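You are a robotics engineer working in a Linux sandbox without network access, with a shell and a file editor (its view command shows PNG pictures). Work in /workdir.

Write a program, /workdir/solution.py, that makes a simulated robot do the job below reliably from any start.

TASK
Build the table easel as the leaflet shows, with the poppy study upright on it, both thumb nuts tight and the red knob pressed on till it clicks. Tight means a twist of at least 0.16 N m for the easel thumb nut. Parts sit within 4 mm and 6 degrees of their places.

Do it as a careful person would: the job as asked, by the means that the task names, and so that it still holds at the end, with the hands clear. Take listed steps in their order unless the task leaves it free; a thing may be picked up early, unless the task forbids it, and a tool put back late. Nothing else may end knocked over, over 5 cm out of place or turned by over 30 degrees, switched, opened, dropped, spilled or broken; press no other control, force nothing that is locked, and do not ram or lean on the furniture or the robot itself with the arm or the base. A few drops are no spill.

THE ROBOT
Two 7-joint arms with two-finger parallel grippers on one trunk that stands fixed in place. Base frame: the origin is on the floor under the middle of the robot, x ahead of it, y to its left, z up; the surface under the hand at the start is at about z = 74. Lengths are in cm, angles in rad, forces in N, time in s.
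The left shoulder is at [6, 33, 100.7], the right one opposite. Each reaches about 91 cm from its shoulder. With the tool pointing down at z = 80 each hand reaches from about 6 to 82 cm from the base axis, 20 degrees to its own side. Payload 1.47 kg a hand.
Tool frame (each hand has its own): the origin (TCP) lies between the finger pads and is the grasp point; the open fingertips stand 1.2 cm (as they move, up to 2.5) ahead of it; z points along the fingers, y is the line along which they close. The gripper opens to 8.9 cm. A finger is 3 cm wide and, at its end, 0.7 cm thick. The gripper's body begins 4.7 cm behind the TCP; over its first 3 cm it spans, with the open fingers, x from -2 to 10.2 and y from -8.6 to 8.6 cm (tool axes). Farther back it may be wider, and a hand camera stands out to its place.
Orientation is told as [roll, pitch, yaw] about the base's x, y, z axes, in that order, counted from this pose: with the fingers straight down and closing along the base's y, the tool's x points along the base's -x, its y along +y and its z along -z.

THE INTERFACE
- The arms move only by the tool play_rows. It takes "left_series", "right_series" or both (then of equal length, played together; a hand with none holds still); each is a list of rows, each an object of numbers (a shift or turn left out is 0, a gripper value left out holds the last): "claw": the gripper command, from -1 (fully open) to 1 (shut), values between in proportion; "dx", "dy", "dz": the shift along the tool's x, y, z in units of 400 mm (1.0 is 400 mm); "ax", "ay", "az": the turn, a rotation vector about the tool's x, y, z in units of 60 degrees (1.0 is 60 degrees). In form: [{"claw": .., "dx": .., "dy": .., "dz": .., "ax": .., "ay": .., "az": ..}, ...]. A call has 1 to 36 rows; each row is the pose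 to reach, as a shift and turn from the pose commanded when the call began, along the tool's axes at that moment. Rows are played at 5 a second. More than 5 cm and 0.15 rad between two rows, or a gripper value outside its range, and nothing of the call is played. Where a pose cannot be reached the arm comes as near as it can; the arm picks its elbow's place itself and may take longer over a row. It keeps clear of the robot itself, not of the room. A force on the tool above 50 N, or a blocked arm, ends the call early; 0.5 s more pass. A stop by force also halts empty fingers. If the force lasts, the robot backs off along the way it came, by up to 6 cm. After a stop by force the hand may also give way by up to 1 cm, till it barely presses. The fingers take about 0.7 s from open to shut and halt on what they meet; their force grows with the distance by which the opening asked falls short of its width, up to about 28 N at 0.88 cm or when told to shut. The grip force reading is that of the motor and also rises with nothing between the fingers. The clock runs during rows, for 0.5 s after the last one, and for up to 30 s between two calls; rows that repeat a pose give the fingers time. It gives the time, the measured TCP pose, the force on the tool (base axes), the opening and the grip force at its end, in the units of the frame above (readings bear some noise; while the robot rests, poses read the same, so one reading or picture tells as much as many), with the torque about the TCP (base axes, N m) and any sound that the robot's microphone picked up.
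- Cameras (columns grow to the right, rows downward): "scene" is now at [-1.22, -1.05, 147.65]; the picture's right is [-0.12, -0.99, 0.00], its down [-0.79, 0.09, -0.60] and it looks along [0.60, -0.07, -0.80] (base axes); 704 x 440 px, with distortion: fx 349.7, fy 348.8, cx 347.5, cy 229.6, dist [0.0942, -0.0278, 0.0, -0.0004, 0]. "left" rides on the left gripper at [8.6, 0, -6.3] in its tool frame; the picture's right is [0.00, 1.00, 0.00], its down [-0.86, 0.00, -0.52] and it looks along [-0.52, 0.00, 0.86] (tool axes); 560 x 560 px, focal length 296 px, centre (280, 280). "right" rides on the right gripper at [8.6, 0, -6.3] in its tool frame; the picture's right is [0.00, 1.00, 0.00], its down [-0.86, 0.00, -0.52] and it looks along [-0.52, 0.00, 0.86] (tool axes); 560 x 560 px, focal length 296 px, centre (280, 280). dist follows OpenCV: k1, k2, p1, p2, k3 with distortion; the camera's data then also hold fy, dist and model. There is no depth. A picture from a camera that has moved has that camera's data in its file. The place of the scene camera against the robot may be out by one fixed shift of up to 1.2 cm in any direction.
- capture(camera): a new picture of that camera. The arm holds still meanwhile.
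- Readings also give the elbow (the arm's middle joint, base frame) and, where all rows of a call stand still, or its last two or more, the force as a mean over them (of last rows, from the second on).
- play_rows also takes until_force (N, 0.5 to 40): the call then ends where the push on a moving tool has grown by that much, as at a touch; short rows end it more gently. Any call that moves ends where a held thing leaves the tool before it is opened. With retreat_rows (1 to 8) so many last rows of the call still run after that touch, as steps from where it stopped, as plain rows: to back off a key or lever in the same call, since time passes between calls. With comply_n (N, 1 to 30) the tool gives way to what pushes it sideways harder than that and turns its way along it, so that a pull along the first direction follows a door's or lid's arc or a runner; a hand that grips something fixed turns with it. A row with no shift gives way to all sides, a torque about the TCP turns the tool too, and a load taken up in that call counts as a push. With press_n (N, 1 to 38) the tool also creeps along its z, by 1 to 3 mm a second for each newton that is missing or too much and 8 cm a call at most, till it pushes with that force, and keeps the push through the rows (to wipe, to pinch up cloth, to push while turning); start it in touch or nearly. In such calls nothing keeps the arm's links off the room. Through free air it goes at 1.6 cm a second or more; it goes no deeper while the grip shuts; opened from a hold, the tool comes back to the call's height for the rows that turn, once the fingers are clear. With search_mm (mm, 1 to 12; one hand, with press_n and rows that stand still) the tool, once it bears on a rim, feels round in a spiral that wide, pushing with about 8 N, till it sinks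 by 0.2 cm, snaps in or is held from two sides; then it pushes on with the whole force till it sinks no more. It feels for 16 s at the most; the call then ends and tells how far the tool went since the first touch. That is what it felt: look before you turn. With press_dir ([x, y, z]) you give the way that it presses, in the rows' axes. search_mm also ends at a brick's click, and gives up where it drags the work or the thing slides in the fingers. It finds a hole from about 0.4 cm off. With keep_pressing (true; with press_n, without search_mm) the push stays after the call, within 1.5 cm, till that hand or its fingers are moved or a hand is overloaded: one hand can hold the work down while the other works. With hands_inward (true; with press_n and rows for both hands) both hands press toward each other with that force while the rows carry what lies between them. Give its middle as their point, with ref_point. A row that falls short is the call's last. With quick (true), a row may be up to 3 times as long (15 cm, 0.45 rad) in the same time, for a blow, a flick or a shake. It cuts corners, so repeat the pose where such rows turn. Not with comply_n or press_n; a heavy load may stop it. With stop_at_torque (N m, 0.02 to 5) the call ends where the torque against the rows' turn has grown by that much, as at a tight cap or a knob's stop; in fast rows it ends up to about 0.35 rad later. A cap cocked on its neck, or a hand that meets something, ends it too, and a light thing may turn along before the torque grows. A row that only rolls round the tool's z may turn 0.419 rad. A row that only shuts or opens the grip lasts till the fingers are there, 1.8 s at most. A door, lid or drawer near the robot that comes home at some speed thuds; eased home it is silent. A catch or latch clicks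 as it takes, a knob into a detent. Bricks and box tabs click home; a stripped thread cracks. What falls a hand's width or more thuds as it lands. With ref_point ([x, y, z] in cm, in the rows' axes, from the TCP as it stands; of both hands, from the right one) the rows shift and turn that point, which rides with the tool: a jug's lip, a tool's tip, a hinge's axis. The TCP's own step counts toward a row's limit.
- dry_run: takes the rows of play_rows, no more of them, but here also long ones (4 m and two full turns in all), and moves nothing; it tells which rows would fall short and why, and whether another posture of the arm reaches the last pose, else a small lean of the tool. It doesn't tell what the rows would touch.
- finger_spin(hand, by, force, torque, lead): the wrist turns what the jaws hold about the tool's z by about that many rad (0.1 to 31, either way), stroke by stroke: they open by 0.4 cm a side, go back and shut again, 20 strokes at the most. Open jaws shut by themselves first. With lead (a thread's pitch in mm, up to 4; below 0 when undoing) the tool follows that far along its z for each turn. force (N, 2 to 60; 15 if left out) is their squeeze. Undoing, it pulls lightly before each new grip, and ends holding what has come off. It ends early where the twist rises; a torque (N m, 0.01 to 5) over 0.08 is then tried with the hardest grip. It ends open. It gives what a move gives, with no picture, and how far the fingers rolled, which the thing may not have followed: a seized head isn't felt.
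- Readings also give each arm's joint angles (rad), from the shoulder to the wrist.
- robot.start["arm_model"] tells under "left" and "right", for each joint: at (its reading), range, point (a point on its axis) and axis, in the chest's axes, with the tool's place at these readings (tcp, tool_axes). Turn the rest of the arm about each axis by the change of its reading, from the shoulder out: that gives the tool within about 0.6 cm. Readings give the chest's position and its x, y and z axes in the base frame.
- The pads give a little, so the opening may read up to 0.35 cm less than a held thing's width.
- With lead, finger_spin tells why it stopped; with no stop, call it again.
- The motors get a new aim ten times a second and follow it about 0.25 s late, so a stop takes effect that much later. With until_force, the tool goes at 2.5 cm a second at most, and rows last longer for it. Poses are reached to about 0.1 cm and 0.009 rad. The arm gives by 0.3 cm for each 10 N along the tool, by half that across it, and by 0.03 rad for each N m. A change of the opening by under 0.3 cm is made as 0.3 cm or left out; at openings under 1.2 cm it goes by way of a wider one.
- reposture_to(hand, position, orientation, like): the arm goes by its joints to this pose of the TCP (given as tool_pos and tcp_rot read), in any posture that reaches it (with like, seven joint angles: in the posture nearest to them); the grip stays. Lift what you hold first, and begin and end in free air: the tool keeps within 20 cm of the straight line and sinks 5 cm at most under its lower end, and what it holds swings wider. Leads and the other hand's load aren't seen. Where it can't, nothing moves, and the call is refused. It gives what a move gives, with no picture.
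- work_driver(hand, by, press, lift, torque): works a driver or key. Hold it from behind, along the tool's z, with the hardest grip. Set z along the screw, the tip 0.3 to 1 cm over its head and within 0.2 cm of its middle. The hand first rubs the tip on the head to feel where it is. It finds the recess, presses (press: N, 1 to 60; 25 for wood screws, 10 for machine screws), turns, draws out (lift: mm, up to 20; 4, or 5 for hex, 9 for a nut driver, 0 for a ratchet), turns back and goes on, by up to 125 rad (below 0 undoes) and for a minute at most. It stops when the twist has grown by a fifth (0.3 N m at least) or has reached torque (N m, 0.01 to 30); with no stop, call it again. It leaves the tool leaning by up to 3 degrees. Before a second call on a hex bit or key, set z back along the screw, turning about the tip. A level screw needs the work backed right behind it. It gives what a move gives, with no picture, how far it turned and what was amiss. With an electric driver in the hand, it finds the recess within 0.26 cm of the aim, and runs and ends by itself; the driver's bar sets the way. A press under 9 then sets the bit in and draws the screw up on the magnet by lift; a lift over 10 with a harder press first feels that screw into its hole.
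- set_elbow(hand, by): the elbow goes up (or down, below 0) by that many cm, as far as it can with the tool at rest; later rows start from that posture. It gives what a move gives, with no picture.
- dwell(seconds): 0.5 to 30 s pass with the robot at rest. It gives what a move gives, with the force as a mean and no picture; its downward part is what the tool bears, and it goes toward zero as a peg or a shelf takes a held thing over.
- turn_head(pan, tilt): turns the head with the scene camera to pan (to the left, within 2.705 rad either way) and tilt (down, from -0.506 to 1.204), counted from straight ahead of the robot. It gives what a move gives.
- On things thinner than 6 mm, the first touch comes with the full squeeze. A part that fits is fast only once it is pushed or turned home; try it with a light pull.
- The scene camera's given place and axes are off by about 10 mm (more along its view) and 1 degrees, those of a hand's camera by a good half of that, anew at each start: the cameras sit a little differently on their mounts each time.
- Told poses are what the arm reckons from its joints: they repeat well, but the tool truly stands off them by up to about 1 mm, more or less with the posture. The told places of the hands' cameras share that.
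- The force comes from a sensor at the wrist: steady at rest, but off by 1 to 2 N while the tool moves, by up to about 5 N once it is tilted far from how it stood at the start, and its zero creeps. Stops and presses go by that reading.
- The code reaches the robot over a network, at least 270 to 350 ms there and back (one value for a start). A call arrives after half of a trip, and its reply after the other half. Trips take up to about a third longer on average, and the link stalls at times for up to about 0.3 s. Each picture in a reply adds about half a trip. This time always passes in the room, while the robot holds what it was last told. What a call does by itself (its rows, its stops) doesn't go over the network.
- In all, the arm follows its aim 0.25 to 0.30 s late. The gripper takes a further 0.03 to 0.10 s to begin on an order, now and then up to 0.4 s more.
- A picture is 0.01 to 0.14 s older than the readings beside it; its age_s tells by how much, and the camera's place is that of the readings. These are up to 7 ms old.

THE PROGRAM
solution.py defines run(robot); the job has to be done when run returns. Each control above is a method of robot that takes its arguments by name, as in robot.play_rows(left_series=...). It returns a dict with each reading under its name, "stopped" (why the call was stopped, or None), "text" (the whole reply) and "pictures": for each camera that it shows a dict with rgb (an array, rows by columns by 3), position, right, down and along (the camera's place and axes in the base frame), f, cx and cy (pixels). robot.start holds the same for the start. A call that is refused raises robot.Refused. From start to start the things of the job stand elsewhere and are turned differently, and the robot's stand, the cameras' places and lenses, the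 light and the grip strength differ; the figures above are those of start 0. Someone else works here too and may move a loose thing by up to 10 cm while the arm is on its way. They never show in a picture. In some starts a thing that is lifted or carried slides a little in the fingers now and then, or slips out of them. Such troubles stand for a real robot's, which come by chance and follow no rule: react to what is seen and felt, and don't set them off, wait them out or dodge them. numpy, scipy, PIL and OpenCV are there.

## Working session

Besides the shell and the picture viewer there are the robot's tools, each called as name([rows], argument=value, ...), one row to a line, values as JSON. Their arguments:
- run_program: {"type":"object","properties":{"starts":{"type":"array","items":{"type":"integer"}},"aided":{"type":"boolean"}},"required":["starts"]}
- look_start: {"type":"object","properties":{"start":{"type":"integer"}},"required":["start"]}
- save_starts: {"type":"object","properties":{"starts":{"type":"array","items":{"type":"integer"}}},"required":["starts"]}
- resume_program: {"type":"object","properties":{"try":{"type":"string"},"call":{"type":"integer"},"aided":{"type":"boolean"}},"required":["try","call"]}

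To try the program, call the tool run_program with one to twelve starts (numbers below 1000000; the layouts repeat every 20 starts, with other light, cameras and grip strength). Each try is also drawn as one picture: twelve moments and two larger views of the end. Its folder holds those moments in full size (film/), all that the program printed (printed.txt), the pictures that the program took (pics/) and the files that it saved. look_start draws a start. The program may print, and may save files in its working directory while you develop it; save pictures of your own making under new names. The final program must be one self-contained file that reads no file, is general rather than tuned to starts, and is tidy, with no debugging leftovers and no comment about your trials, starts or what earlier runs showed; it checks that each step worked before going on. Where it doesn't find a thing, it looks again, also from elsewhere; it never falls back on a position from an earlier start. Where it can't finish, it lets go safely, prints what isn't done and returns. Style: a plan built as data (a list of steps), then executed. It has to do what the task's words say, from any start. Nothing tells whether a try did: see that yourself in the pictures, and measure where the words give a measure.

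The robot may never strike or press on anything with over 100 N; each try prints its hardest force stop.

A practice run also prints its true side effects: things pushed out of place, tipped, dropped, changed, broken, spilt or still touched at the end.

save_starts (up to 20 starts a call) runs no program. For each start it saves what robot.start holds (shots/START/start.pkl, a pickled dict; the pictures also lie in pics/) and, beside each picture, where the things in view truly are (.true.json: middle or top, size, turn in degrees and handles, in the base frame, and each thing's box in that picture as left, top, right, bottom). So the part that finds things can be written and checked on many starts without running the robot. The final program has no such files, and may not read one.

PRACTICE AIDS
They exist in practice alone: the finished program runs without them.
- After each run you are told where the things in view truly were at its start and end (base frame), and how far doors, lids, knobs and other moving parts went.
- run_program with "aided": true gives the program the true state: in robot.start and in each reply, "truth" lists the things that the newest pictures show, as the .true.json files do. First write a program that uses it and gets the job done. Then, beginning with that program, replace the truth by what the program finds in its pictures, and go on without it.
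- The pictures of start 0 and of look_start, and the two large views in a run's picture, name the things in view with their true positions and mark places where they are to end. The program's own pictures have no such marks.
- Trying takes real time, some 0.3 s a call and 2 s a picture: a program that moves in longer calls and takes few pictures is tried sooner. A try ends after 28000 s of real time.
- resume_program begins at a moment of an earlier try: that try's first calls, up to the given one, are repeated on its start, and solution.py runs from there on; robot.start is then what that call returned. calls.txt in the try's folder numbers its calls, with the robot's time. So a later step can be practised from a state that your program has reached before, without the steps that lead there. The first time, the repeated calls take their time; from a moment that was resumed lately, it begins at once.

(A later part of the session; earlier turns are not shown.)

```bash
cd /workdir && ./lg.sh 013_start9 "STEP left pin" 120
```

```text
 213 373.8 ==== STEP left pin
 213 373.8 grasp pin right 0 0.990 [ 52.209 -16.371 77.632]
 217 381.9 measured [[pin [39] 0.690]] #1
 217 381.9 off by [0.235 0.010]
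 220 387.0 still there 30 0.767 #2
 222 390.5 missed
 223 392.0 grasp pin left 0 0.680 [ 45.309 -16.062 77.628]
 227 399.8 measured [[pin [40] 0.780]] #3
 227 399.8 off by [0.206 0.012]
 230 405.2 still there 33 0.818 #4
 233 408.8 measured [[pin [15] 0.870]] #5
 233 408.8 in hand [ 0.007 0.026 -0.001 -0.001 -0.053 -0.002]
 233 408.8 seating left 2.650
 234 412.2 viewpoints 95 6 [3.444 8.313 8.313]
 236 412.2 measured [[pin [22 0] 0.820] [upright [29 0] 1.000] [base [262 0] 0.960]] #6
 236 412.2 in hand [ 0.02 0.025 -0.008 0.002 -0.094 0.004]
 236 412.2 line up [[-0.047 -2.473 0.313]] [ 0.046 -0.003 0.028]
 239 415.6 measured [[pin [15 0] 0.930] [upright [27 0] 0.890] [base [292 0] 0.990]] #7
 239 415.6 in hand [ 0.018 0.015 -0.013 0.001 -0.105 0.002]
 239 415.6 line up [[-0.090 -0.009 0.132]] [ 0.009 -0.004 0.02 ]
 242 417.9 measured [[pin [11 0] 0.670] [upright [26 0] 0.620] [base [289 0] 1.000]] #8
 242 417.9 measured [[pin [14 0] 1.000] [upright [26 0] 0.620] [base [289 0] 1.000]] #9
 242 417.9 in hand [ 0.059 -0.005 -0.053 0.003 -0.158 0.007]
 242 417.9 line up [[-0.115 0.019 0.237]] [ 0.052 -0.009 0.016]
 245 420.4 measured [[pin [15 0] 0.930] [upright [26 0] 0.960] [base [286 0] 1.000]] #10
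 245 420.4 in hand [ 0.067 -0.012 -0.044 0.003 -0.147 0.008]
 245 420.4 line up [[0.116 -0.008 0.015]] [-0.013 0.012 -0.024]
 248 422.7 measured [[pin [12 0] 0.920] [upright [27 0] 0.900] [base [289 0] 1.000]] #11
 248 422.7 in hand [ 0.066 0.006 -0.047 0.001 -0.139 0.003]
 248 422.7 line up [[-0.013 -0.087 -0.145]] [-0.009 0.002 -0.008]
 249 426.8 left play_rows TOUCH 10 [-0.1 -0.9 0. ] opening 0.800
 249 426.8 pushed 0.660 of 1.140
 250 434.1 felt [-0.02 0.06 -0.03] [-0.9 -1.3 -0.2]
 253 435.4 measured [[pin [12 0] 0.920] [upright [28 0] 0.930] [base [289 0] 1.000]] #12
 253 435.4 in hand [ 0.074 0.019 -0.056 -0.001 -0.131 -0.003]
 253 435.4 line up [[-0.088 -0.072 -0.225]] [-0.015 0.003 -0.005]
 256 437.7 measured [[pin [16 0] 0.880] [upright [28 0] 0.960] [base [293 0] 0.990]] #13
 256 437.7 in hand [ 0.069 0.024 -0.067 -0.003 -0.144 -0.008]
 256 437.7 line up [[-0.071 0.031 0.143]] [0.017 0.001 0.013]
 259 440.0 measured [[pin [17 0] 0.820] [upright [28 0] 1.000] [base [294 0] 0.990]] #14
 259 440.0 in hand [ 0.07 0.026 -0.071 -0.002 -0.155 -0.007]
 259 440.0 line up [[-0.042 0.023 0.151]] [0.018 0.002 0.007]
 262 442.3 measured [[pin [16 0] 1.000] [upright [28 0] 0.930] [base [295 0] 1.000]] #15
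 262 442.3 in hand [ 0.071 0.028 -0.068 -0.004 -0.151 -0.011]
 262 442.3 line up [[-0.041 0.070 0.044]] [-0.001 -0.006 0.007]
 263 446.0 left play_rows TOUCH 8 [-0.8 -0.9 0.1] opening 0.800
 263 446.0 pushed 0.480 of 0.980
 264 453.3 felt [-0.07 0.11 -0.04] [-0.5 -1.4 -0.2]
 267 454.4 measured [[pin [12 0] 0.830] [upright [27 0] 0.930] [base [295 0] 0.990]] #16
 267 454.4 in hand [ 0.16 -0.016 0.029 0.003 -0.136 0.008]
 267 454.4 line up [[0.157 -0.128 -0.058]] [-0.007 -0.006 -0.014]
 270 456.7 measured [[pin [14 0] 0.860] [upright [27 0] 0.850] [base [294 0] 0.990]] #17
 270 456.7 in hand [ 0.082 0.005 -0.057 -0.002 -0.147 -0.004]
 270 456.7 line up [[-0.104 0.104 0.176]] [0.004 0.003 0.011]
 273 459.1 measured [[pin [14 0] 0.860] [upright [27 0] 0.960] [base [292 0] 0.990]] #18
 273 459.1 in hand [ 0.075 -0.016 -0.072 0.003 -0.16 0.008]
 273 459.1 line up [[0.036 0.058 0.132]] [ 0.023 0.002 -0.008]
 276 461.4 measured [[pin [16 0] 0.880] [upright [25 0] 0.800] [base [292 0] 1.000]] #19
 276 461.4 in hand [ 0.076 0.015 -0.078 -0.001 -0.171 -0.002]
 276 461.4 line up [[-0.131 0.019 0.074]] [0.004 0.004 0.013]
 279 463.7 measured [[pin [13 0] 0.920] [upright [28 0] 0.960] [base [293 0] 0.990]] #20
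 279 463.7 in hand [ 0.083 -0.022 -0.071 0.003 -0.163 0.009]
 279 463.7 line up [[0.175 -0.000 0.045]] [-0.008 0.004 -0.017]
 282 466.0 measured [[pin [14 0] 0.790] [upright [26 0] 0.810] [base [292 0] 1.000]] #21
 282 466.0 in hand [ 0.082 0.006 -0.082 -0. -0.177 -0.001]
 282 466.0 line up [[-0.149 0.021 0.076]] [0.009 0.006 0.013]
 283 469.9 left play_rows TOUCH 9 [-0.2 -1. 0. ] opening 0.800
 283 469.9 pushed 0.550 of 1.030
 284 477.2 felt [ 0.04 0.05 -0.07] [-0.9 -1.1 -0.3]
 287 478.3 measured [[pin [13 0] 0.850] [upright [27 0] 0.700] [base [294 0] 1.000]] #22
 287 478.3 in hand [ 0.093 0.002 -0.076 0.001 -0.147 0.004]
 287 478.3 line up [[0.024 -0.019 -0.053]] [-0.02 0.006 0.001]
 290 480.6 measured [[pin [14 0] 0.930] [upright [28 0] 0.890] [base [293 0] 0.990]] #23
 290 480.6 in hand [ 0.088 -0.009 -0.08 0.003 -0.142 0.009]
 290 480.6 line up [[0.088 -0.031 -0.028]] [ 0.004 -0.006 -0.004]
 293 482.9 measured [[pin [12 0] 0.740] [upright [29 0] 0.660] [base [293 0] 1.000]] #24
 293 482.9 in hand [ 0.091 -0.006 -0.084 0.001 -0.15 0.001]
 293 482.9 line up [[-0.101 -0.013 0.062]] [ 0.009 -0.014 0.015]
 296 485.3 measured [[pin [16 0] 0.810] [upright [27 0] 0.560] [base [291 0] 0.990]] #25
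 296 485.3 in hand [ 0.168 -0.001 0.001 -0.002 -0.144 -0.006]
 296 485.3 line up [[-0.079 -0.076 -0.133]] [-0.007 -0.008 0.002]
 299 487.6 measured [[pin [17 0] 0.880] [upright [28 0] 0.860] [base [293 0] 0.990]] #26
 299 487.6 in hand [ 0.097 0.033 -0.076 -0.004 -0.151 -0.01 ]
 299 487.6 line up [[0.018 0.013 0.154]] [0.006 0.016 0.003]
 300 491.4 left play_rows TOUCH 9 [-0.5 -0.7 0.3] opening 0.800
 300 491.4 pushed 0.490 of 1.040
 301 498.7 felt [-0.07 0.09 -0.06] [-1. -2.3 -0.2]
 302 499.8 TROUBLE the pin does not go in
 305 504.5 seating left 2.230
 306 506.0 viewpoints 80 4 [3.499 6.926 8.536]
 308 506.0 measured [[pin [13 0] 0.850] [upright [31 0] 0.900] [base [256 0] 0.990]] #27
 308 506.0 in hand [ 0.1 -0.011 -0.1 0.004 -0.184 0.012]
 308 506.0 line up [[0.129 -2.579 0.219]] [ 0.051 -0.001 -0.004]
 311 509.1 measured [[pin [15 0] 0.970] [upright [26 0] 0.960] [base [290 0] 1.000]] #28
 311 509.1 in hand [ 0.101 -0.003 -0.109 0.003 -0.2 0.009]
 311 509.1 line up [[-0.069 0.001 0.148]] [0.009 0.002 0.004]
 314 511.4 measured [[pin [14 0] 0.720] [upright [29 0] 0.920] [base [289 0] 1.000]] #29
 314 511.4 in hand [ 0.103 -0.009 -0.116 0.003 -0.213 0.009]
 314 511.4 line up [[-0.085 -0.009 0.164]] [0.012 0.003 0.009]
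 317 513.7 measured [[pin [13 0] 0.820] [upright [28 0] 0.930] [base [285 0] 1.000]] #30
 317 513.7 in hand [ 0.107 -0.016 -0.111 0.003 -0.21 0.008]
 317 513.7 line up [[0.069 -0.031 -0.009]] [0.001 0.004 0.001]
 318 517.6 left play_rows TOUCH 9 [-0.7 -0.5 0.6] opening 0.800
 318 517.6 pushed 0.560 of 1.080
 319 525.0 felt [-0.02 0.02 -0.06] [-0.7 -1.1 0.1]
 322 526.1 measured [[pin [15 0] 0.800] [upright [26 0] 0.960] [base [291 0] 1.000]] #31
 322 526.1 in hand [ 0.113 0.01 -0.115 -0.001 -0.203 -0.003]
 322 526.1 line up [[-0.013 0.045 -0.074]] [-0.014 0.004 0.005]
 325 528.5 measured [[pin [15 0] 1.000] [upright [27 0] 0.960] [base [294 0] 0.990]] #32
 325 528.5 in hand [ 0.118 -0.028 -0.106 0.002 -0.192 0.006]
 325 528.5 line up [[0.101 0.042 0.009]] [-0.005 -0.006 -0.006]
 328 530.8 measured [[pin [14 0] 0.930] [upright [28 0] 0.860] [base [292 0] 1.000]] #33
 328 530.8 in hand [ 0.121 -0.024 -0.101 0.002 -0.179 0.006]
 328 530.8 line up [[0.065 0.006 -0.006]] [-0.008 -0.007 -0.004]
 329 534.6 left play_rows TOUCH 9 [-0.1 -1. 0.3] opening 0.800
 329 534.6 pushed 0.490 of 1.040
 330 541.9 felt [0.04 0.03 0.01] [-0.8 -1.5 -0.3]
 333 543.0 measured [[pin [13 0] 0.850] [upright [25 0] 0.920] [base [294 0] 1.000]] #34
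 333 543.0 in hand [ 0.124 -0.023 -0.109 0.003 -0.17 0.008]
 333 543.0 line up [[0.085 0.007 -0.043]] [-0.015 -0.007 -0.008]
```

```bash
cd /workdir && cat src/a_math.py src/b_shapes.py src/c_hand.py src/d_vision.py
```

```text
"""Builds the table easel from its loose parts, in the order of the leaflet.

The hand cameras are calibrated on the fingers and the easel base. Every part is found by its
colour and outline and then located by fitting its edges. A part is gripped in a way that suits
both its pick-up and its place, lined up with its place by sight, and pushed home by feel.
Lengths are in cm, angles in rad, poses are 4 x 4 matrices in the robot's base frame.
"""
import functools
import itertools
from dataclasses import dataclass

import cv2
import numpy as np
from scipy import ndimage
from scipy.sparse.csgraph import dijkstra
from scipy.spatial.transform import Rotation

# ---------------------------------------------------------------------------- poses and boxes

X, Y, Z = np.eye(3)
SAME = np.eye(4)
PI = np.pi
TABLE = 74.0


def unit(v):
    v = np.asarray(v, float)
    return v / np.maximum(np.linalg.norm(v, axis=-1, keepdims=True), 1e-12)


def pose(position=(0, 0, 0), axes=None):
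    T = np.eye(4)
    T[:3, 3] = position
    if axes is not None:
        T[:3, :3] = axes
    return T


def shift(x=0.0, y=0.0, z=0.0):
    return pose((x, y, z))


def turn(axis, angle):
    return pose(axes=cv2.Rodrigues(np.asarray(axis, float) * angle)[0])


def inv(T):
    return pose(-T[:3, :3].T @ T[:3, 3], T[:3, :3].T)


def moved(T, points):
    return np.asarray(points, float) @ T[:3, :3].T + T[:3, 3]


def from_twist(v):
    """The pose for a shift (first three numbers) and a rotation vector (last three)."""
    return pose(v[:3], cv2.Rodrigues(np.array(v[3:], float))[0])


def to_twist(T):
    return np.r_[T[:3, 3], Rotation.from_matrix(T[:3, :3]).as_rotvec()]


def gap(A, B):
    """Distance and angle between two poses."""
    v = to_twist(inv(A) @ B)
    return np.linalg.norm(v[:3]), np.linalg.norm(v[3:])


def between(A, B, shares):
    v = to_twist(inv(A) @ B)
    return [A @ from_twist(v * s) for s in shares]


def yaw_of(T):
    return np.arctan2(T[1, 0], T[0, 0])


def along(T, way, shares):
    """The pose, or each of the poses, shifted by each share of a vector."""
    poses = np.repeat(np.asarray(T)[..., None, :, :], len(shares), -3)
    poses[..., :3, 3] += np.outer(shares, way)
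    return poses


def aligned(T, other, axis):
    """The axes of T, turned just enough to share one of their own directions with the other pose."""
    a, b = T[:3, :3] @ axis, other[:3, :3] @ axis
    return turn(unit(np.cross(a, b)), np.arccos(np.clip(a @ b, -1, 1)))[:3, :3] @ T[:3, :3]


def wrapped(angle):
    return (angle + PI) % (2 * PI) - PI


class Boxes:
    """A set of oriented boxes: middles, axes (as columns) and half sizes."""

    def __init__(self, middle=(), axes=(), half=()):
        self.middle = np.reshape(np.asarray(middle, float), (-1, 3))
        self.axes = np.reshape(np.asarray(axes, float), (-1, 3, 3))
        self.half = np.reshape(np.asarray(half, float), (-1, 3))

    @staticmethod
    def of(*corner_pairs):
        lo, hi = np.array(corner_pairs, float).transpose(1, 0, 2)
        return Boxes((lo + hi) / 2, [np.eye(3)] * len(lo), abs(hi - lo) / 2)

    @staticmethod
    def join(sets):
        sets = [Boxes()] + list(sets)
        return Boxes(*(np.concatenate([getattr(s, k) for s in sets])
                       for k in ("middle", "axes", "half")))

    def __len__(self):
        return len(self.middle)

    def __add__(self, other):
        return Boxes.join([self, other])

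    def __getitem__(self, index):
        return Boxes(self.middle[index], self.axes[index], self.half[index])

    def at(self, T):
        """The boxes carried to one pose, or to each of several poses in turn."""
        T = np.reshape(T, (-1, 1, 4, 4))
        middle = (T[..., :3, :3] @ self.middle[..., None])[..., 0] + T[..., :3, 3]
        return Boxes(middle, T[..., :3, :3] @ self.axes, np.tile(self.half, (len(T), 1)))

    def grown(self, by):
        return Boxes(self.middle, self.axes, np.maximum(self.half + by, 0.01))

    def extent(self):
        return (abs(self.axes) @ self.half[..., None])[..., 0]

    def corners(self):
        signs = np.array(list(itertools.product((-1, 1), repeat=3)))
        return self.middle[:, None] + (self.half[:, None] * signs) @ self.axes.transpose(0, 2, 1)

    def hide(self, points, eye):
        """Which of the points have a box between them and the eye."""
        if not len(self) or not len(points):
            return np.zeros(len(points), bool)
        start = ((eye - self.middle)[:, None] @ self.axes)
        way = (points - eye) @ self.axes
        way = np.where(abs(way) < 1e-9, 1e-9, way)
        a, b = (-self.half[:, None] - start) / way, (self.half[:, None] - start) / way
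        enter, leave = np.minimum(a, b).max(2), np.maximum(a, b).min(2)
        return ((enter < leave) & (enter < 1) & (leave > 0)).any(0)

    def touch(self, others, within=0.0):
        return bool((self.clearance(others, within + 0.1) < within).any())

    def gaps(self, poses, others, enough=3.0):
        """The least gap to the others, with the boxes carried to each of the poses."""
        return self.at(poses).clearance(others, enough).reshape(-1, len(self)).min(1)

    def clearance(self, others, enough=3.0):
        """For each box its gap to the nearest of the others, by separating axes."""
        result = np.full(len(self), float(enough))
        if not len(self) or not len(others):
            return result
        near = np.ones((len(self), len(others)), bool)
        mine, theirs = self.extent() + enough, others.extent()
        for k in range(3):
            near &= (abs(self.middle[:, k, None] - others.middle[:, k])
                     < mine[:, k, None] + theirs[:, k])
        i, j = np.nonzero(near)
        C = self.axes[i].transpose(0, 2, 1) @ others.axes[j]
        t = ((others.middle[j] - self.middle[i])[:, None] @ self.axes[i])[:, 0]
        a, b, A = self.half[i], others.half[j], abs(C)
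        best = np.maximum((abs(t) - a - (A @ b[..., None])[..., 0]).max(1),
                          (abs(t[:, None] @ C)[:, 0] - b - (a[:, None] @ A)[:, 0]).max(1))
        for m, n in itertools.product(range(3), repeat=2):
            m1, m2, n1, n2 = (m + 1) % 3, (m + 2) % 3, (n + 1) % 3, (n + 2) % 3
            apart = (abs(t[:, m2] * C[:, m1, n] - t[:, m1] * C[:, m2, n])
                     - a[:, m1] * A[:, m2, n] - a[:, m2] * A[:, m1, n]
                     - b[:, n1] * A[:, m, n2] - b[:, n2] * A[:, m, n1])
            length = np.sqrt(np.maximum(1 - C[:, m, n] ** 2, 0))
            best = np.maximum(best, np.where(length > 0.05, apart / (length + 1e-9), -np.inf))
        np.minimum.at(result, i, best)
        return result


# ---------------------------------------------------------------------------- shapes

def spread(n):
    """n numbers in 0..1 such that those under any limit lie evenly along the list."""
    return (np.arange(n) * 0.61803398875 + 0.3) % 1


class Shape:
    """What a thing looks like (edge points, round flanks) and the room that it takes (boxes)."""
    SPACING = 0.12

    def __init__(self):
        self.edges = np.zeros((0, 14))    # point, tangent, the two faces' normals, rank, spacing
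        self.flanks = []
        self.marks = []
        self.hull = Boxes()
        self.core = Boxes()

    @property
    def body(self):
        """The hull without pegs and studs."""
        volume = self.hull.half.prod(1)
        return self.hull[volume > 0.03 * volume.max()]

    def mark(self, colour, normal, *points):
        """Points that show a telling colour from the side of the normal."""
        self.marks.append((colour, np.array(points, float), normal))
        return self

    def _add(self, points, tangents, normal_a, normal_b, spacing):
        n = len(points)
        columns = [np.broadcast_to(v, (n, 3)) for v in (points, tangents, normal_a, normal_b)]
        self.edges = np.vstack([self.edges, np.column_stack(columns + [spread(n), [spacing] * n])])
        return self

    def line(self, a, b, normal_a, normal_b):
        a, b = np.asarray(a, float), np.asarray(b, float)
        length = np.linalg.norm(b - a)
        inset = min(0.12, length / 3) / length
        shares = np.linspace(inset, 1 - inset, max(1, int(length / self.SPACING) - 1))
        return self._add(a + shares[:, None] * (b - a), unit(b - a), normal_a, normal_b,
                         self.SPACING)

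    def ring(self, middle, axis, radius, hole=False, faces=((1, 0), (0, 1))):
        """A round edge; faces gives its two faces' normals as (along the axis, outward)."""
        n = max(24, int(2 * PI * radius / self.SPACING))
        a = (np.arange(n)[:, None] + 0.5) * 2 * PI / n
        u = unit(np.cross(axis, X if abs(axis[0]) < 0.5 else Y))
        out = np.cos(a) * u + np.sin(a) * np.cross(axis, u)
        normals = [unit(s * axis + r * out) for s, r in (((1, 0), (1, 0)) if hole else faces)]
        return self._add(middle + radius * out, np.cross(axis, out), *normals, 2 * PI * radius / n)

    def window(self, x, y, z, half_x, half_y, side=1):
        """The rim of an oblong hole in a level face."""
        c = [(x + i * half_x, y + j * half_y, z) for i, j in ((-1, -1), (1, -1), (1, 1), (-1, 1))]
        for k in range(4):
            self.line(c[k - 1], c[k], side * Z, side * Z)
        return self

    def prism(self, outline, axis, lo, hi, ends=(True, True)):
        """A counter-clockwise outline, drawn out along x (outline in y, z) or z (in x, y)."""
        u, v, w = (Y, Z, X) if axis == "x" else (X, Y, Z)
        corners = np.array([a * u + b * v for a, b in outline])
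        sides = np.roll(corners, -1, 0) - corners
        normals = unit(np.cross(sides, w))
        for k, corner in enumerate(corners):
            for level, face in itertools.compress(((lo, -w), (hi, w)), ends):
                self.line(corner + level * w, corner + sides[k] + level * w, normals[k], face)
            if np.cross(normals[k - 1], normals[k]) @ w > 0.55:
                self.line(corner + lo * w, corner + hi * w, normals[k - 1], normals[k])
        return self

    def solid(self, lo, hi):
        self.hull += Boxes.of((lo, hi))
        self.core += Boxes.of((lo, hi)).grown(-0.03)
        return self

    def block(self, lo, hi):
        outline = [(lo[0], lo[1]), (hi[0], lo[1]), (hi[0], hi[1]), (lo[0], hi[1])]
        return self.prism(outline, "z", lo[2], hi[2]).solid(lo, hi)

    def rod(self, radius, lo, hi, axis=Z, ends=(True, True)):
        """A cylinder about an axis through the origin."""
        self.flanks.append((lo * axis, hi * axis, radius))
        for level, side, shown in zip((lo, hi), (-1, 1), ends):
            if shown:
                self.ring(level * axis, side * axis, radius)
        upright = np.eye(4) if axis[2] else turn(X, -PI / 2)
        for angle in np.arange(4) * PI / 4 if radius > 1.5 else (0, PI / 2):
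            wide, narrow = radius * np.array((0.97, 0.4) if radius > 1.5 else (1.0, 0.65))
            self.hull += Boxes.of(((-wide, -narrow, lo), (wide, narrow, hi))).at(
                upright @ turn(Z, angle))
        inner = 0.68 * radius
        self.core += Boxes.of(((-inner, -inner, lo + 0.03), (inner, inner, hi - 0.03))).at(upright)
        return self

    def outline(self, eye, spacing):
        """Points and tangents of the edges that face the eye, about spacing (rad) apart."""
        e = self.edges
        sight = eye - e[:, :3]
        distance = np.linalg.norm(sight, axis=1)
        facing = np.maximum((e[:, 6:9] * sight).sum(1), (e[:, 9:12] * sight).sum(1)) / distance
        across = np.linalg.norm(np.cross(e[:, 3:6], sight), axis=1) / distance
        keep = (facing > 0.03) & (e[:, 12] * spacing < e[:, 13] * across / distance)
        points, tangents = [e[keep, :3]], [e[keep, 3:6]]
        for a, b, radius in self.flanks:
            axis = unit(b - a)
            out = eye - a - axis * ((eye - a) @ axis)
            far = np.linalg.norm(out)
            if far > 1.2 * radius:
                away = np.linalg.norm(eye - (a + b) / 2)
                n = max(1, int(np.linalg.norm(b - a) * far / away ** 2 / spacing))
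                line = a + (np.arange(n)[:, None] + 0.5) / n * (b - a)
                for side in (-1, 1):
                    lean = radius / far
                    normal = (lean * out + side * np.sqrt(1 - lean ** 2) * np.cross(axis, out))
                    points.append(line + radius * normal / far)
                    tangents.append(np.tile(axis, (n, 1)))
        points, tangents = np.vstack(points), np.vstack(tangents)
        keep = ~self.core.hide(points, eye)
        return points[keep], tangents[keep]


# ---------------------------------------------------------------------------- the gripper

DOWN = np.diag([-1.0, 1.0, -1.0])
CAMERA = shift(8.62, 0, -6.28) @ turn(Y, -0.5439) @ turn(Z, PI / 2)
WIDE_OPEN = 8.9
TIP_CORNER = 1.35


def finger_reach(opening):
    """How far the fingertips stand ahead of the TCP; they swing on 5.5 cm links."""
    return np.sqrt(5.5 ** 2 - (opening / 2 - 0.904) ** 2) - 2.954


def hand_boxes(opening):
    """The gripper in its tool frame: fingertips, pads, knuckles, body, and last the camera."""
    tip, pad = finger_reach(opening), opening / 2
    fingers = [((-wide, side * pad, tip - root), (wide, side * (pad + thick), tip - end))
               for wide, thick, root, end in ((TIP_CORNER, 0.65, 0.3, 0), (1.6, 0.65, 1.3, 0.3),
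                                              (1.6, 1.25, 3.7, 1.3), (1.3, 2.2, 5.0, 3.7))
               for side in (-1, 1)]
    links = 6 + 0.3 * opening
    return Boxes.of(*fingers, ((-1.3, -links, -9.5), (1.3, -pad, tip - 5)),
                    ((-1.3, pad, -9.5), (1.3, links, tip - 5)),
                    ((-2.1, -4, -7.7), (2.1, 4, -4.7)), ((-3.8, -5, -15), (3.8, 5, -7.7)),
                    ((-5.8, -3, -11.7), (-3.3, 3, -8)), ((-4.2, -4.2, -29), (4.2, 4.2, -15)),
                    ((3.5, -0.7, -12.5), (6.5, 0.7, -9.3)), ((6.5, -0.7, -10.5), (8.5, 0.7, -7.8)),
                    ((7.5, -1.5, -9.4), (11.0, 1.5, -5.8)))


# ---------------------------------------------------------------------------- fitting edges

COLOURS = dict(    # lower and upper bounds on View.tint
    table=((-0.9, -0.06, -0.09), (0.5, 0.065, 0.11)),
    beech=((-0.45, 0.06, 0.05), (0.5, 0.3, 0.32)),
    walnut=((-2.0, 0.08, -0.15), (-0.28, 0.38, 0.22)),
    brass=((-1.5, -0.15, 0.36), (1.0, 0.4, 3.0)),
    red=((-2.0, 0.45, -1.0), (1.0, 3.0, 0.03)),
    clay=((-3.0, 0.38, -0.05), (1.0, 1.2, 0.5)),
    green=((-3.0, -3.0, -0.3), (0.0, -0.16, 0.2)),
    white=((-1.5, -0.15, -1.0), (1.0, 0.1, -0.1)),
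    poppy=((-2.0, 0.3, -1.0), (1.0, 3.0, 1.0)),
    dark=((-5.0, -1.0, -1.0), (-0.55, 1.0, 1.0)))


class Guess:
    """A pose, with what is expected of it: a home pose and the covariance of a twist from there."""

    def __init__(self, T=SAME, cm=0.1, rad=0.01):
        self.T = self.nominal = T
        self.doubt(cm, rad)

    def doubt(self, cm, rad, loose=1):
        """Opens the pose to a new fit. In the directions marked loose it is expected where it
        last was, in the others where it nominally belongs."""
        self.home = self.nominal @ from_twist(to_twist(inv(self.nominal) @ self.T) * loose)
        self.cov = np.diag(np.r_[np.ones(3) * cm, np.ones(3) * rad] ** 2)


def resolve(chain):
    """The product of a chain of poses and guesses, and the frame of each guess in it."""
    T, frames = np.eye(4), []
    for link in chain:
        T = T @ (link.T if isinstance(link, Guess) else link)
        if isinstance(link, Guess):
            frames.append((link, T))
    return T, frames


class View:
    """One picture, with the chain of poses that leads to its camera."""
    MIX = np.float32([[0.33, 0.45, 0.22], [1.3, -1.3, 0.0], [0.45, 0.45, -0.9]])

    def __init__(self, picture, chain, robot):
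        self.rgb = np.asarray(picture["rgb"])[..., :3]
        self.chain, self.robot = chain, robot
        self.f = float(picture["f"])
        self.centre = np.array([picture["cx"], picture["cy"]], float) - 0.5
        self.size = np.array(self.rgb.shape[1::-1])
        mixed = cv2.transform(self.rgb.astype(np.float32), self.MIX)
        smooth = cv2.GaussianBlur(mixed, (0, 0), 0.6)
        smooth[..., 1:] = cv2.GaussianBlur(mixed[..., 1:], (0, 0), 1.0)
        light = cv2.blur(smooth[..., 0], (21, 21))[..., None] + 40
        self.slopes = [cv2.Scharr(smooth, cv2.CV_32F, *d) / (32 * light) for d in ((1, 0), (0, 1))]

    @property
    def T(self):
        return resolve(self.chain)[0]

    def project(self, points):
        local = moved(inv(self.T), points)
        depth = np.maximum(local[..., 2:], 1e-3)
        return self.f * local[..., :2] / depth + self.centre, depth[..., 0]

    def contains(self, pixels, border=4):
        return ((pixels > border) & (pixels < self.size - 1 - border)).all(-1)

    def clear_of(self, boxes):
        """A mask of the pixels that none of the boxes covers."""
        mask = np.ones(self.rgb.shape[:2], np.uint8)
        for corners in moved(inv(self.T), boxes.corners()):
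            a, b = corners[corners[:, 2] > 1, None], corners[corners[:, 2] <= 1]
            if len(a):
                cuts = a + (b - a) * (1 - a[..., 2:]) / (b - a)[..., 2:]
                points = np.vstack([a[:, 0], cuts.reshape(-1, 3)])
                pixels = self.f * points[:, :2] / points[:, 2:] + self.centre
                cv2.fillConvexPoly(mask, cv2.convexHull(np.int32(pixels.round())), 0)
        return mask

    def tint(self):
        """Log brightness, red over green and green over blue, against the table nearby."""
        logs = np.log(cv2.GaussianBlur(self.rgb.astype(np.float32), (0, 0), 0.8) + 8)
        tint = cv2.transform(logs, np.float32([[1 / 3] * 3, [1, -1, 0], [0, 1, -1]]))
        coarse = tint[4::8, 4::8]
        top = 1 - self.clear_of(Boxes.of(((40, -56, TABLE - 1), (86, 40, TABLE))))
        sample = coarse[(top * self.clear_of(self.robot))[4::8, 4::8] & (coarse[..., 2] > 0.12) > 0]
        sample = sample[::1 + len(sample) // 600] if len(sample) else coarse[::3, ::3].reshape(-1, 3)
        kin = np.exp(-(((sample[:, None] - sample) / (0.25, 0.02, 0.03)) ** 2).sum(2) / 2)
        table = sample[kin.sum(1).argmax()]
        for width in (12, 7, 4):
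            like = np.exp(-(((coarse - table) / (0.25, 0.025, 0.05)) ** 2).sum(2) / 2)
            table = ((cv2.GaussianBlur(like[..., None] * coarse, (0, 0), width) + 0.01 * table)
                     / (cv2.GaussianBlur(like, (0, 0), width)[..., None] + 0.01))
        return tint - cv2.resize(np.float32(table), tuple(self.size))

    def shows(self, colour):
        return cv2.inRange(self.tint, *COLOURS[colour]) // 255

    def strength(self, pixels, normals, reach):
        """How clear an edge lies at each step along the normals, from -reach to reach."""
        steps = np.arange(-reach, reach + 1, dtype=np.float32)
        grid = pixels[:, None] + steps[:, None] * normals[:, None]
        along = (normals[:, ::-1] * (1, -1))[:, None]
        grids = [np.float32(grid + k * along) for k in (-1.3, 0, 1.3)]
        gx, gy = (sum(cv2.remap(s, g, None, cv2.INTER_LINEAR) for g in grids) / 3
                  for s in self.slopes)
        nx, ny = np.float32(normals.T)[:, :, None, None]
        across = np.linalg.norm(gx * nx + gy * ny, axis=2)
        return np.maximum(across - 0.5 * np.linalg.norm(gx * ny - gy * nx, axis=2), 0)


class Sighting:
    """The edges of one shape that a view should show, and where the picture has them."""
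    STEP = 4.0
    FAINT = 0.02

    def __init__(self, view, shape, chain, blockers=None):
        self.view, self.shape, self.chain = view, shape, chain
        self.blockers = Boxes() if blockers is None else blockers
        self.select()

    def select(self):
        T, eye = resolve(self.chain)[0], self.view.T[:3, 3]
        points, tangents = self.shape.outline(moved(inv(T), eye), self.STEP / self.view.f)
        pixels, depth = self.view.project(moved(T, points))
        keep = np.flatnonzero(self.view.contains(pixels) & (depth > 2))
        keep = keep[~self.blockers.hide(moved(T, points[keep]), eye)]
        self.points, self.tangents = points[keep], tangents[keep]
        self.miss = np.full(len(keep), np.inf)
        self.trust = np.zeros(len(keep))

    def __len__(self):
        return len(self.points)

    def linearise(self, free):
        """Pixels, edge normals, and how the edges move along those with the free guesses."""
        T, own = resolve(self.chain)
        C, others = resolve(self.view.chain)
        world = moved(T, self.points)
        local = moved(inv(C), world)
        flat = local[:, :2] / local[:, 2:]
        t = self.tangents @ T[:3, :3].T @ C[:3, :3]
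        normals = unit(t[:, :2] - flat * t[:, 2:])[:, ::-1] * (1, -1)
        pull = np.column_stack([normals, -(normals * flat).sum(1)]) * self.view.f / local[:, 2:]
        pull = pull @ C[:3, :3].T
        J = np.zeros((len(world), 6 * len(free)))
        for frames, sign in ((own, 1), (others, -1)):
            for guess, F in frames:
                if guess in free:
                    k = 6 * free.index(guess)
                    J[:, k:k + 3] += sign * pull @ F[:3, :3]
                    J[:, k + 3:k + 6] += sign * np.cross(world - F[:3, 3], pull) @ F[:3, :3]
        return self.view.f * flat + self.view.centre, normals, J

    def match(self, reach):
        """Takes for each point the clearest edge nearby."""
        pixels, normals, _ = self.linearise([])
        g = self.view.strength(pixels, normals, int(np.ceil(reach)) + 1)
        left, mid, right = g[:, :-2], g[:, 1:-1], g[:, 2:]
        steps = np.arange(mid.shape[1]) - mid.shape[1] // 2
        peak = (mid >= left) & (mid > right)
        offset = steps + peak * 0.5 * (right - left) / np.maximum(2 * mid - left - right, 1e-9)
        clear = peak * mid ** 2 / (mid ** 2 + self.FAINT ** 2)
        rows, best = np.arange(len(g)), (clear / (1 + (offset / reach * 1.5) ** 2)).argmax(1)
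        self.found = pixels + offset[rows, best, None] * normals
        self.trust = clear[rows, best]
        self.miss = offset[rows, best]

    def support(self):
        """The number of points that lie on an edge of the picture."""
        return float((np.minimum(self.trust / 0.4, 1) * (abs(self.miss) < 1.2)).sum())


def support(sightings):
    """The share of the expected edges that the pictures bear out."""
    return sum(s.support() for s in sightings) / max(sum(len(s) for s in sightings), 12)


def marked(sightings):
    """The share of the shapes' marks that show the colour that they should have."""
    right, count = 0.5, 1
    for s in sightings:
        T, eye = resolve(s.chain)[0], s.view.T[:3, 3]
        for colour, points, normal in s.shape.marks:
            points = moved(T, points)
            pixels, _ = s.view.project(points)
            keep = (s.view.contains(pixels) & ~s.blockers.hide(points, eye)
                    & (unit(eye - points) @ T[:3, :3] @ normal > 0.2))
            if keep.any():
                columns, rows = np.int32(pixels[keep].round()).T
                right, count = right + s.view.shows(colour)[rows, columns].mean(), count + 1
    return right / count


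def search(sightings, guess, cov):
    """Moves a guess to where the edges agree best, anywhere within the covariance."""
    root = np.linalg.cholesky(cov + 1e-12 * np.eye(6))
    tables, slopes = [], []
    parts = [(s, *s.linearise([guess])) for s in sightings if len(s)]
    if not parts:
        return False
    swing = np.percentile(np.linalg.norm(np.vstack([p[3] for p in parts]) @ root, axis=1), 90)
    if swing < 0.8:
        return False
    reach = int(min(3 * swing + 2, 70))
    every = max(1, sum(len(p[0]) for p in parts) // 220)
    for s, pixels, normals, J in parts:
        g = s.view.strength(pixels[::every], normals[::every], reach)
        tables.append(g ** 2 / (g ** 2 + (1.5 * s.FAINT) ** 2))
        slopes.append(J[::every] @ root)
    table, slope = np.vstack(tables), np.float32(np.vstack(slopes))
    table = np.pad(table - ndimage.uniform_filter1d(table, 9) * 0.5, ((0, 0), (1, 1)))
    first = (np.arange(len(table)) * table.shape[1])[:, None]
    random = np.random.default_rng(0)
    tried, blur = np.vstack([np.zeros(6), random.normal(size=(2500, 6)) * 1.2]), min(swing / 4, 4)
    for _ in range(6):
        soft = ndimage.gaussian_filter1d(table, max(blur, 0.6)).ravel()
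        at = np.clip(slope @ np.float32(tried.T) + reach + 1.5, 0, table.shape[1] - 1)
        score = soft[first + at.astype(np.int32)].mean(0)
        score = score / max(score.max(), 1e-6) - 0.008 * (tried ** 2).sum(1)
        best = tried[np.argsort(-score)[:40]]
        stiffness = slope.T @ slope / len(slope) / max(blur, 0.5) ** 2 + 4 * np.eye(6)
        jitter = random.normal(size=(1000, 6)) @ np.linalg.inv(np.linalg.cholesky(stiffness))
        tried, blur = np.vstack([best, np.repeat(best, 25, 0) + 0.6 * jitter]), blur * 0.6
    guess.T = guess.T @ from_twist(root @ best[0])
    return True


def fit(sightings, free, rough=(), reaches=(3.5, 2.5, 1.8)):
    """Adjusts the free guesses so that the edges meet. Each (guess, covariance) in rough is
    searched for first."""
    prior = np.zeros((6 * len(free),) * 2)
    for k, g in enumerate(free):
        prior[6 * k:6 * k + 6, 6 * k:6 * k + 6] = np.linalg.inv(g.cov + 1e-12 * np.eye(6))
    for guess, cov in rough:
        touched = [s for s in sightings if any(link is guess for link in s.chain + s.view.chain)]
        if search(touched, guess, cov):
            for s in touched:
                s.select()
    sightings = [s for s in sightings if len(s)]
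    H = prior
    for reach in reaches:
        for s in sightings:
            s.match(reach)
        for scale in (reach / 2, reach / 3, reach / 3):
            away = np.concatenate([to_twist(inv(g.home) @ g.T) for g in free])
            H, b = prior.copy(), -prior @ away
            for s in sightings:
                pixels, normals, J = s.linearise(free)
                s.miss = ((s.found - pixels) * normals).sum(1)
                weight = 1.5 * s.trust / (1 + (s.miss / scale) ** 2) ** 2
                H += J.T @ (weight[:, None] * J)
                b += J.T @ (weight * s.miss)
            for g, step in zip(free, np.linalg.solve(H, b).reshape(-1, 6)):
                g.T = g.T @ from_twist(step)
    cov = np.linalg.inv(H)
    for k, g in enumerate(free):
        g.home, g.cov = g.T, cov[6 * k:6 * k + 6, 6 * k:6 * k + 6]
```

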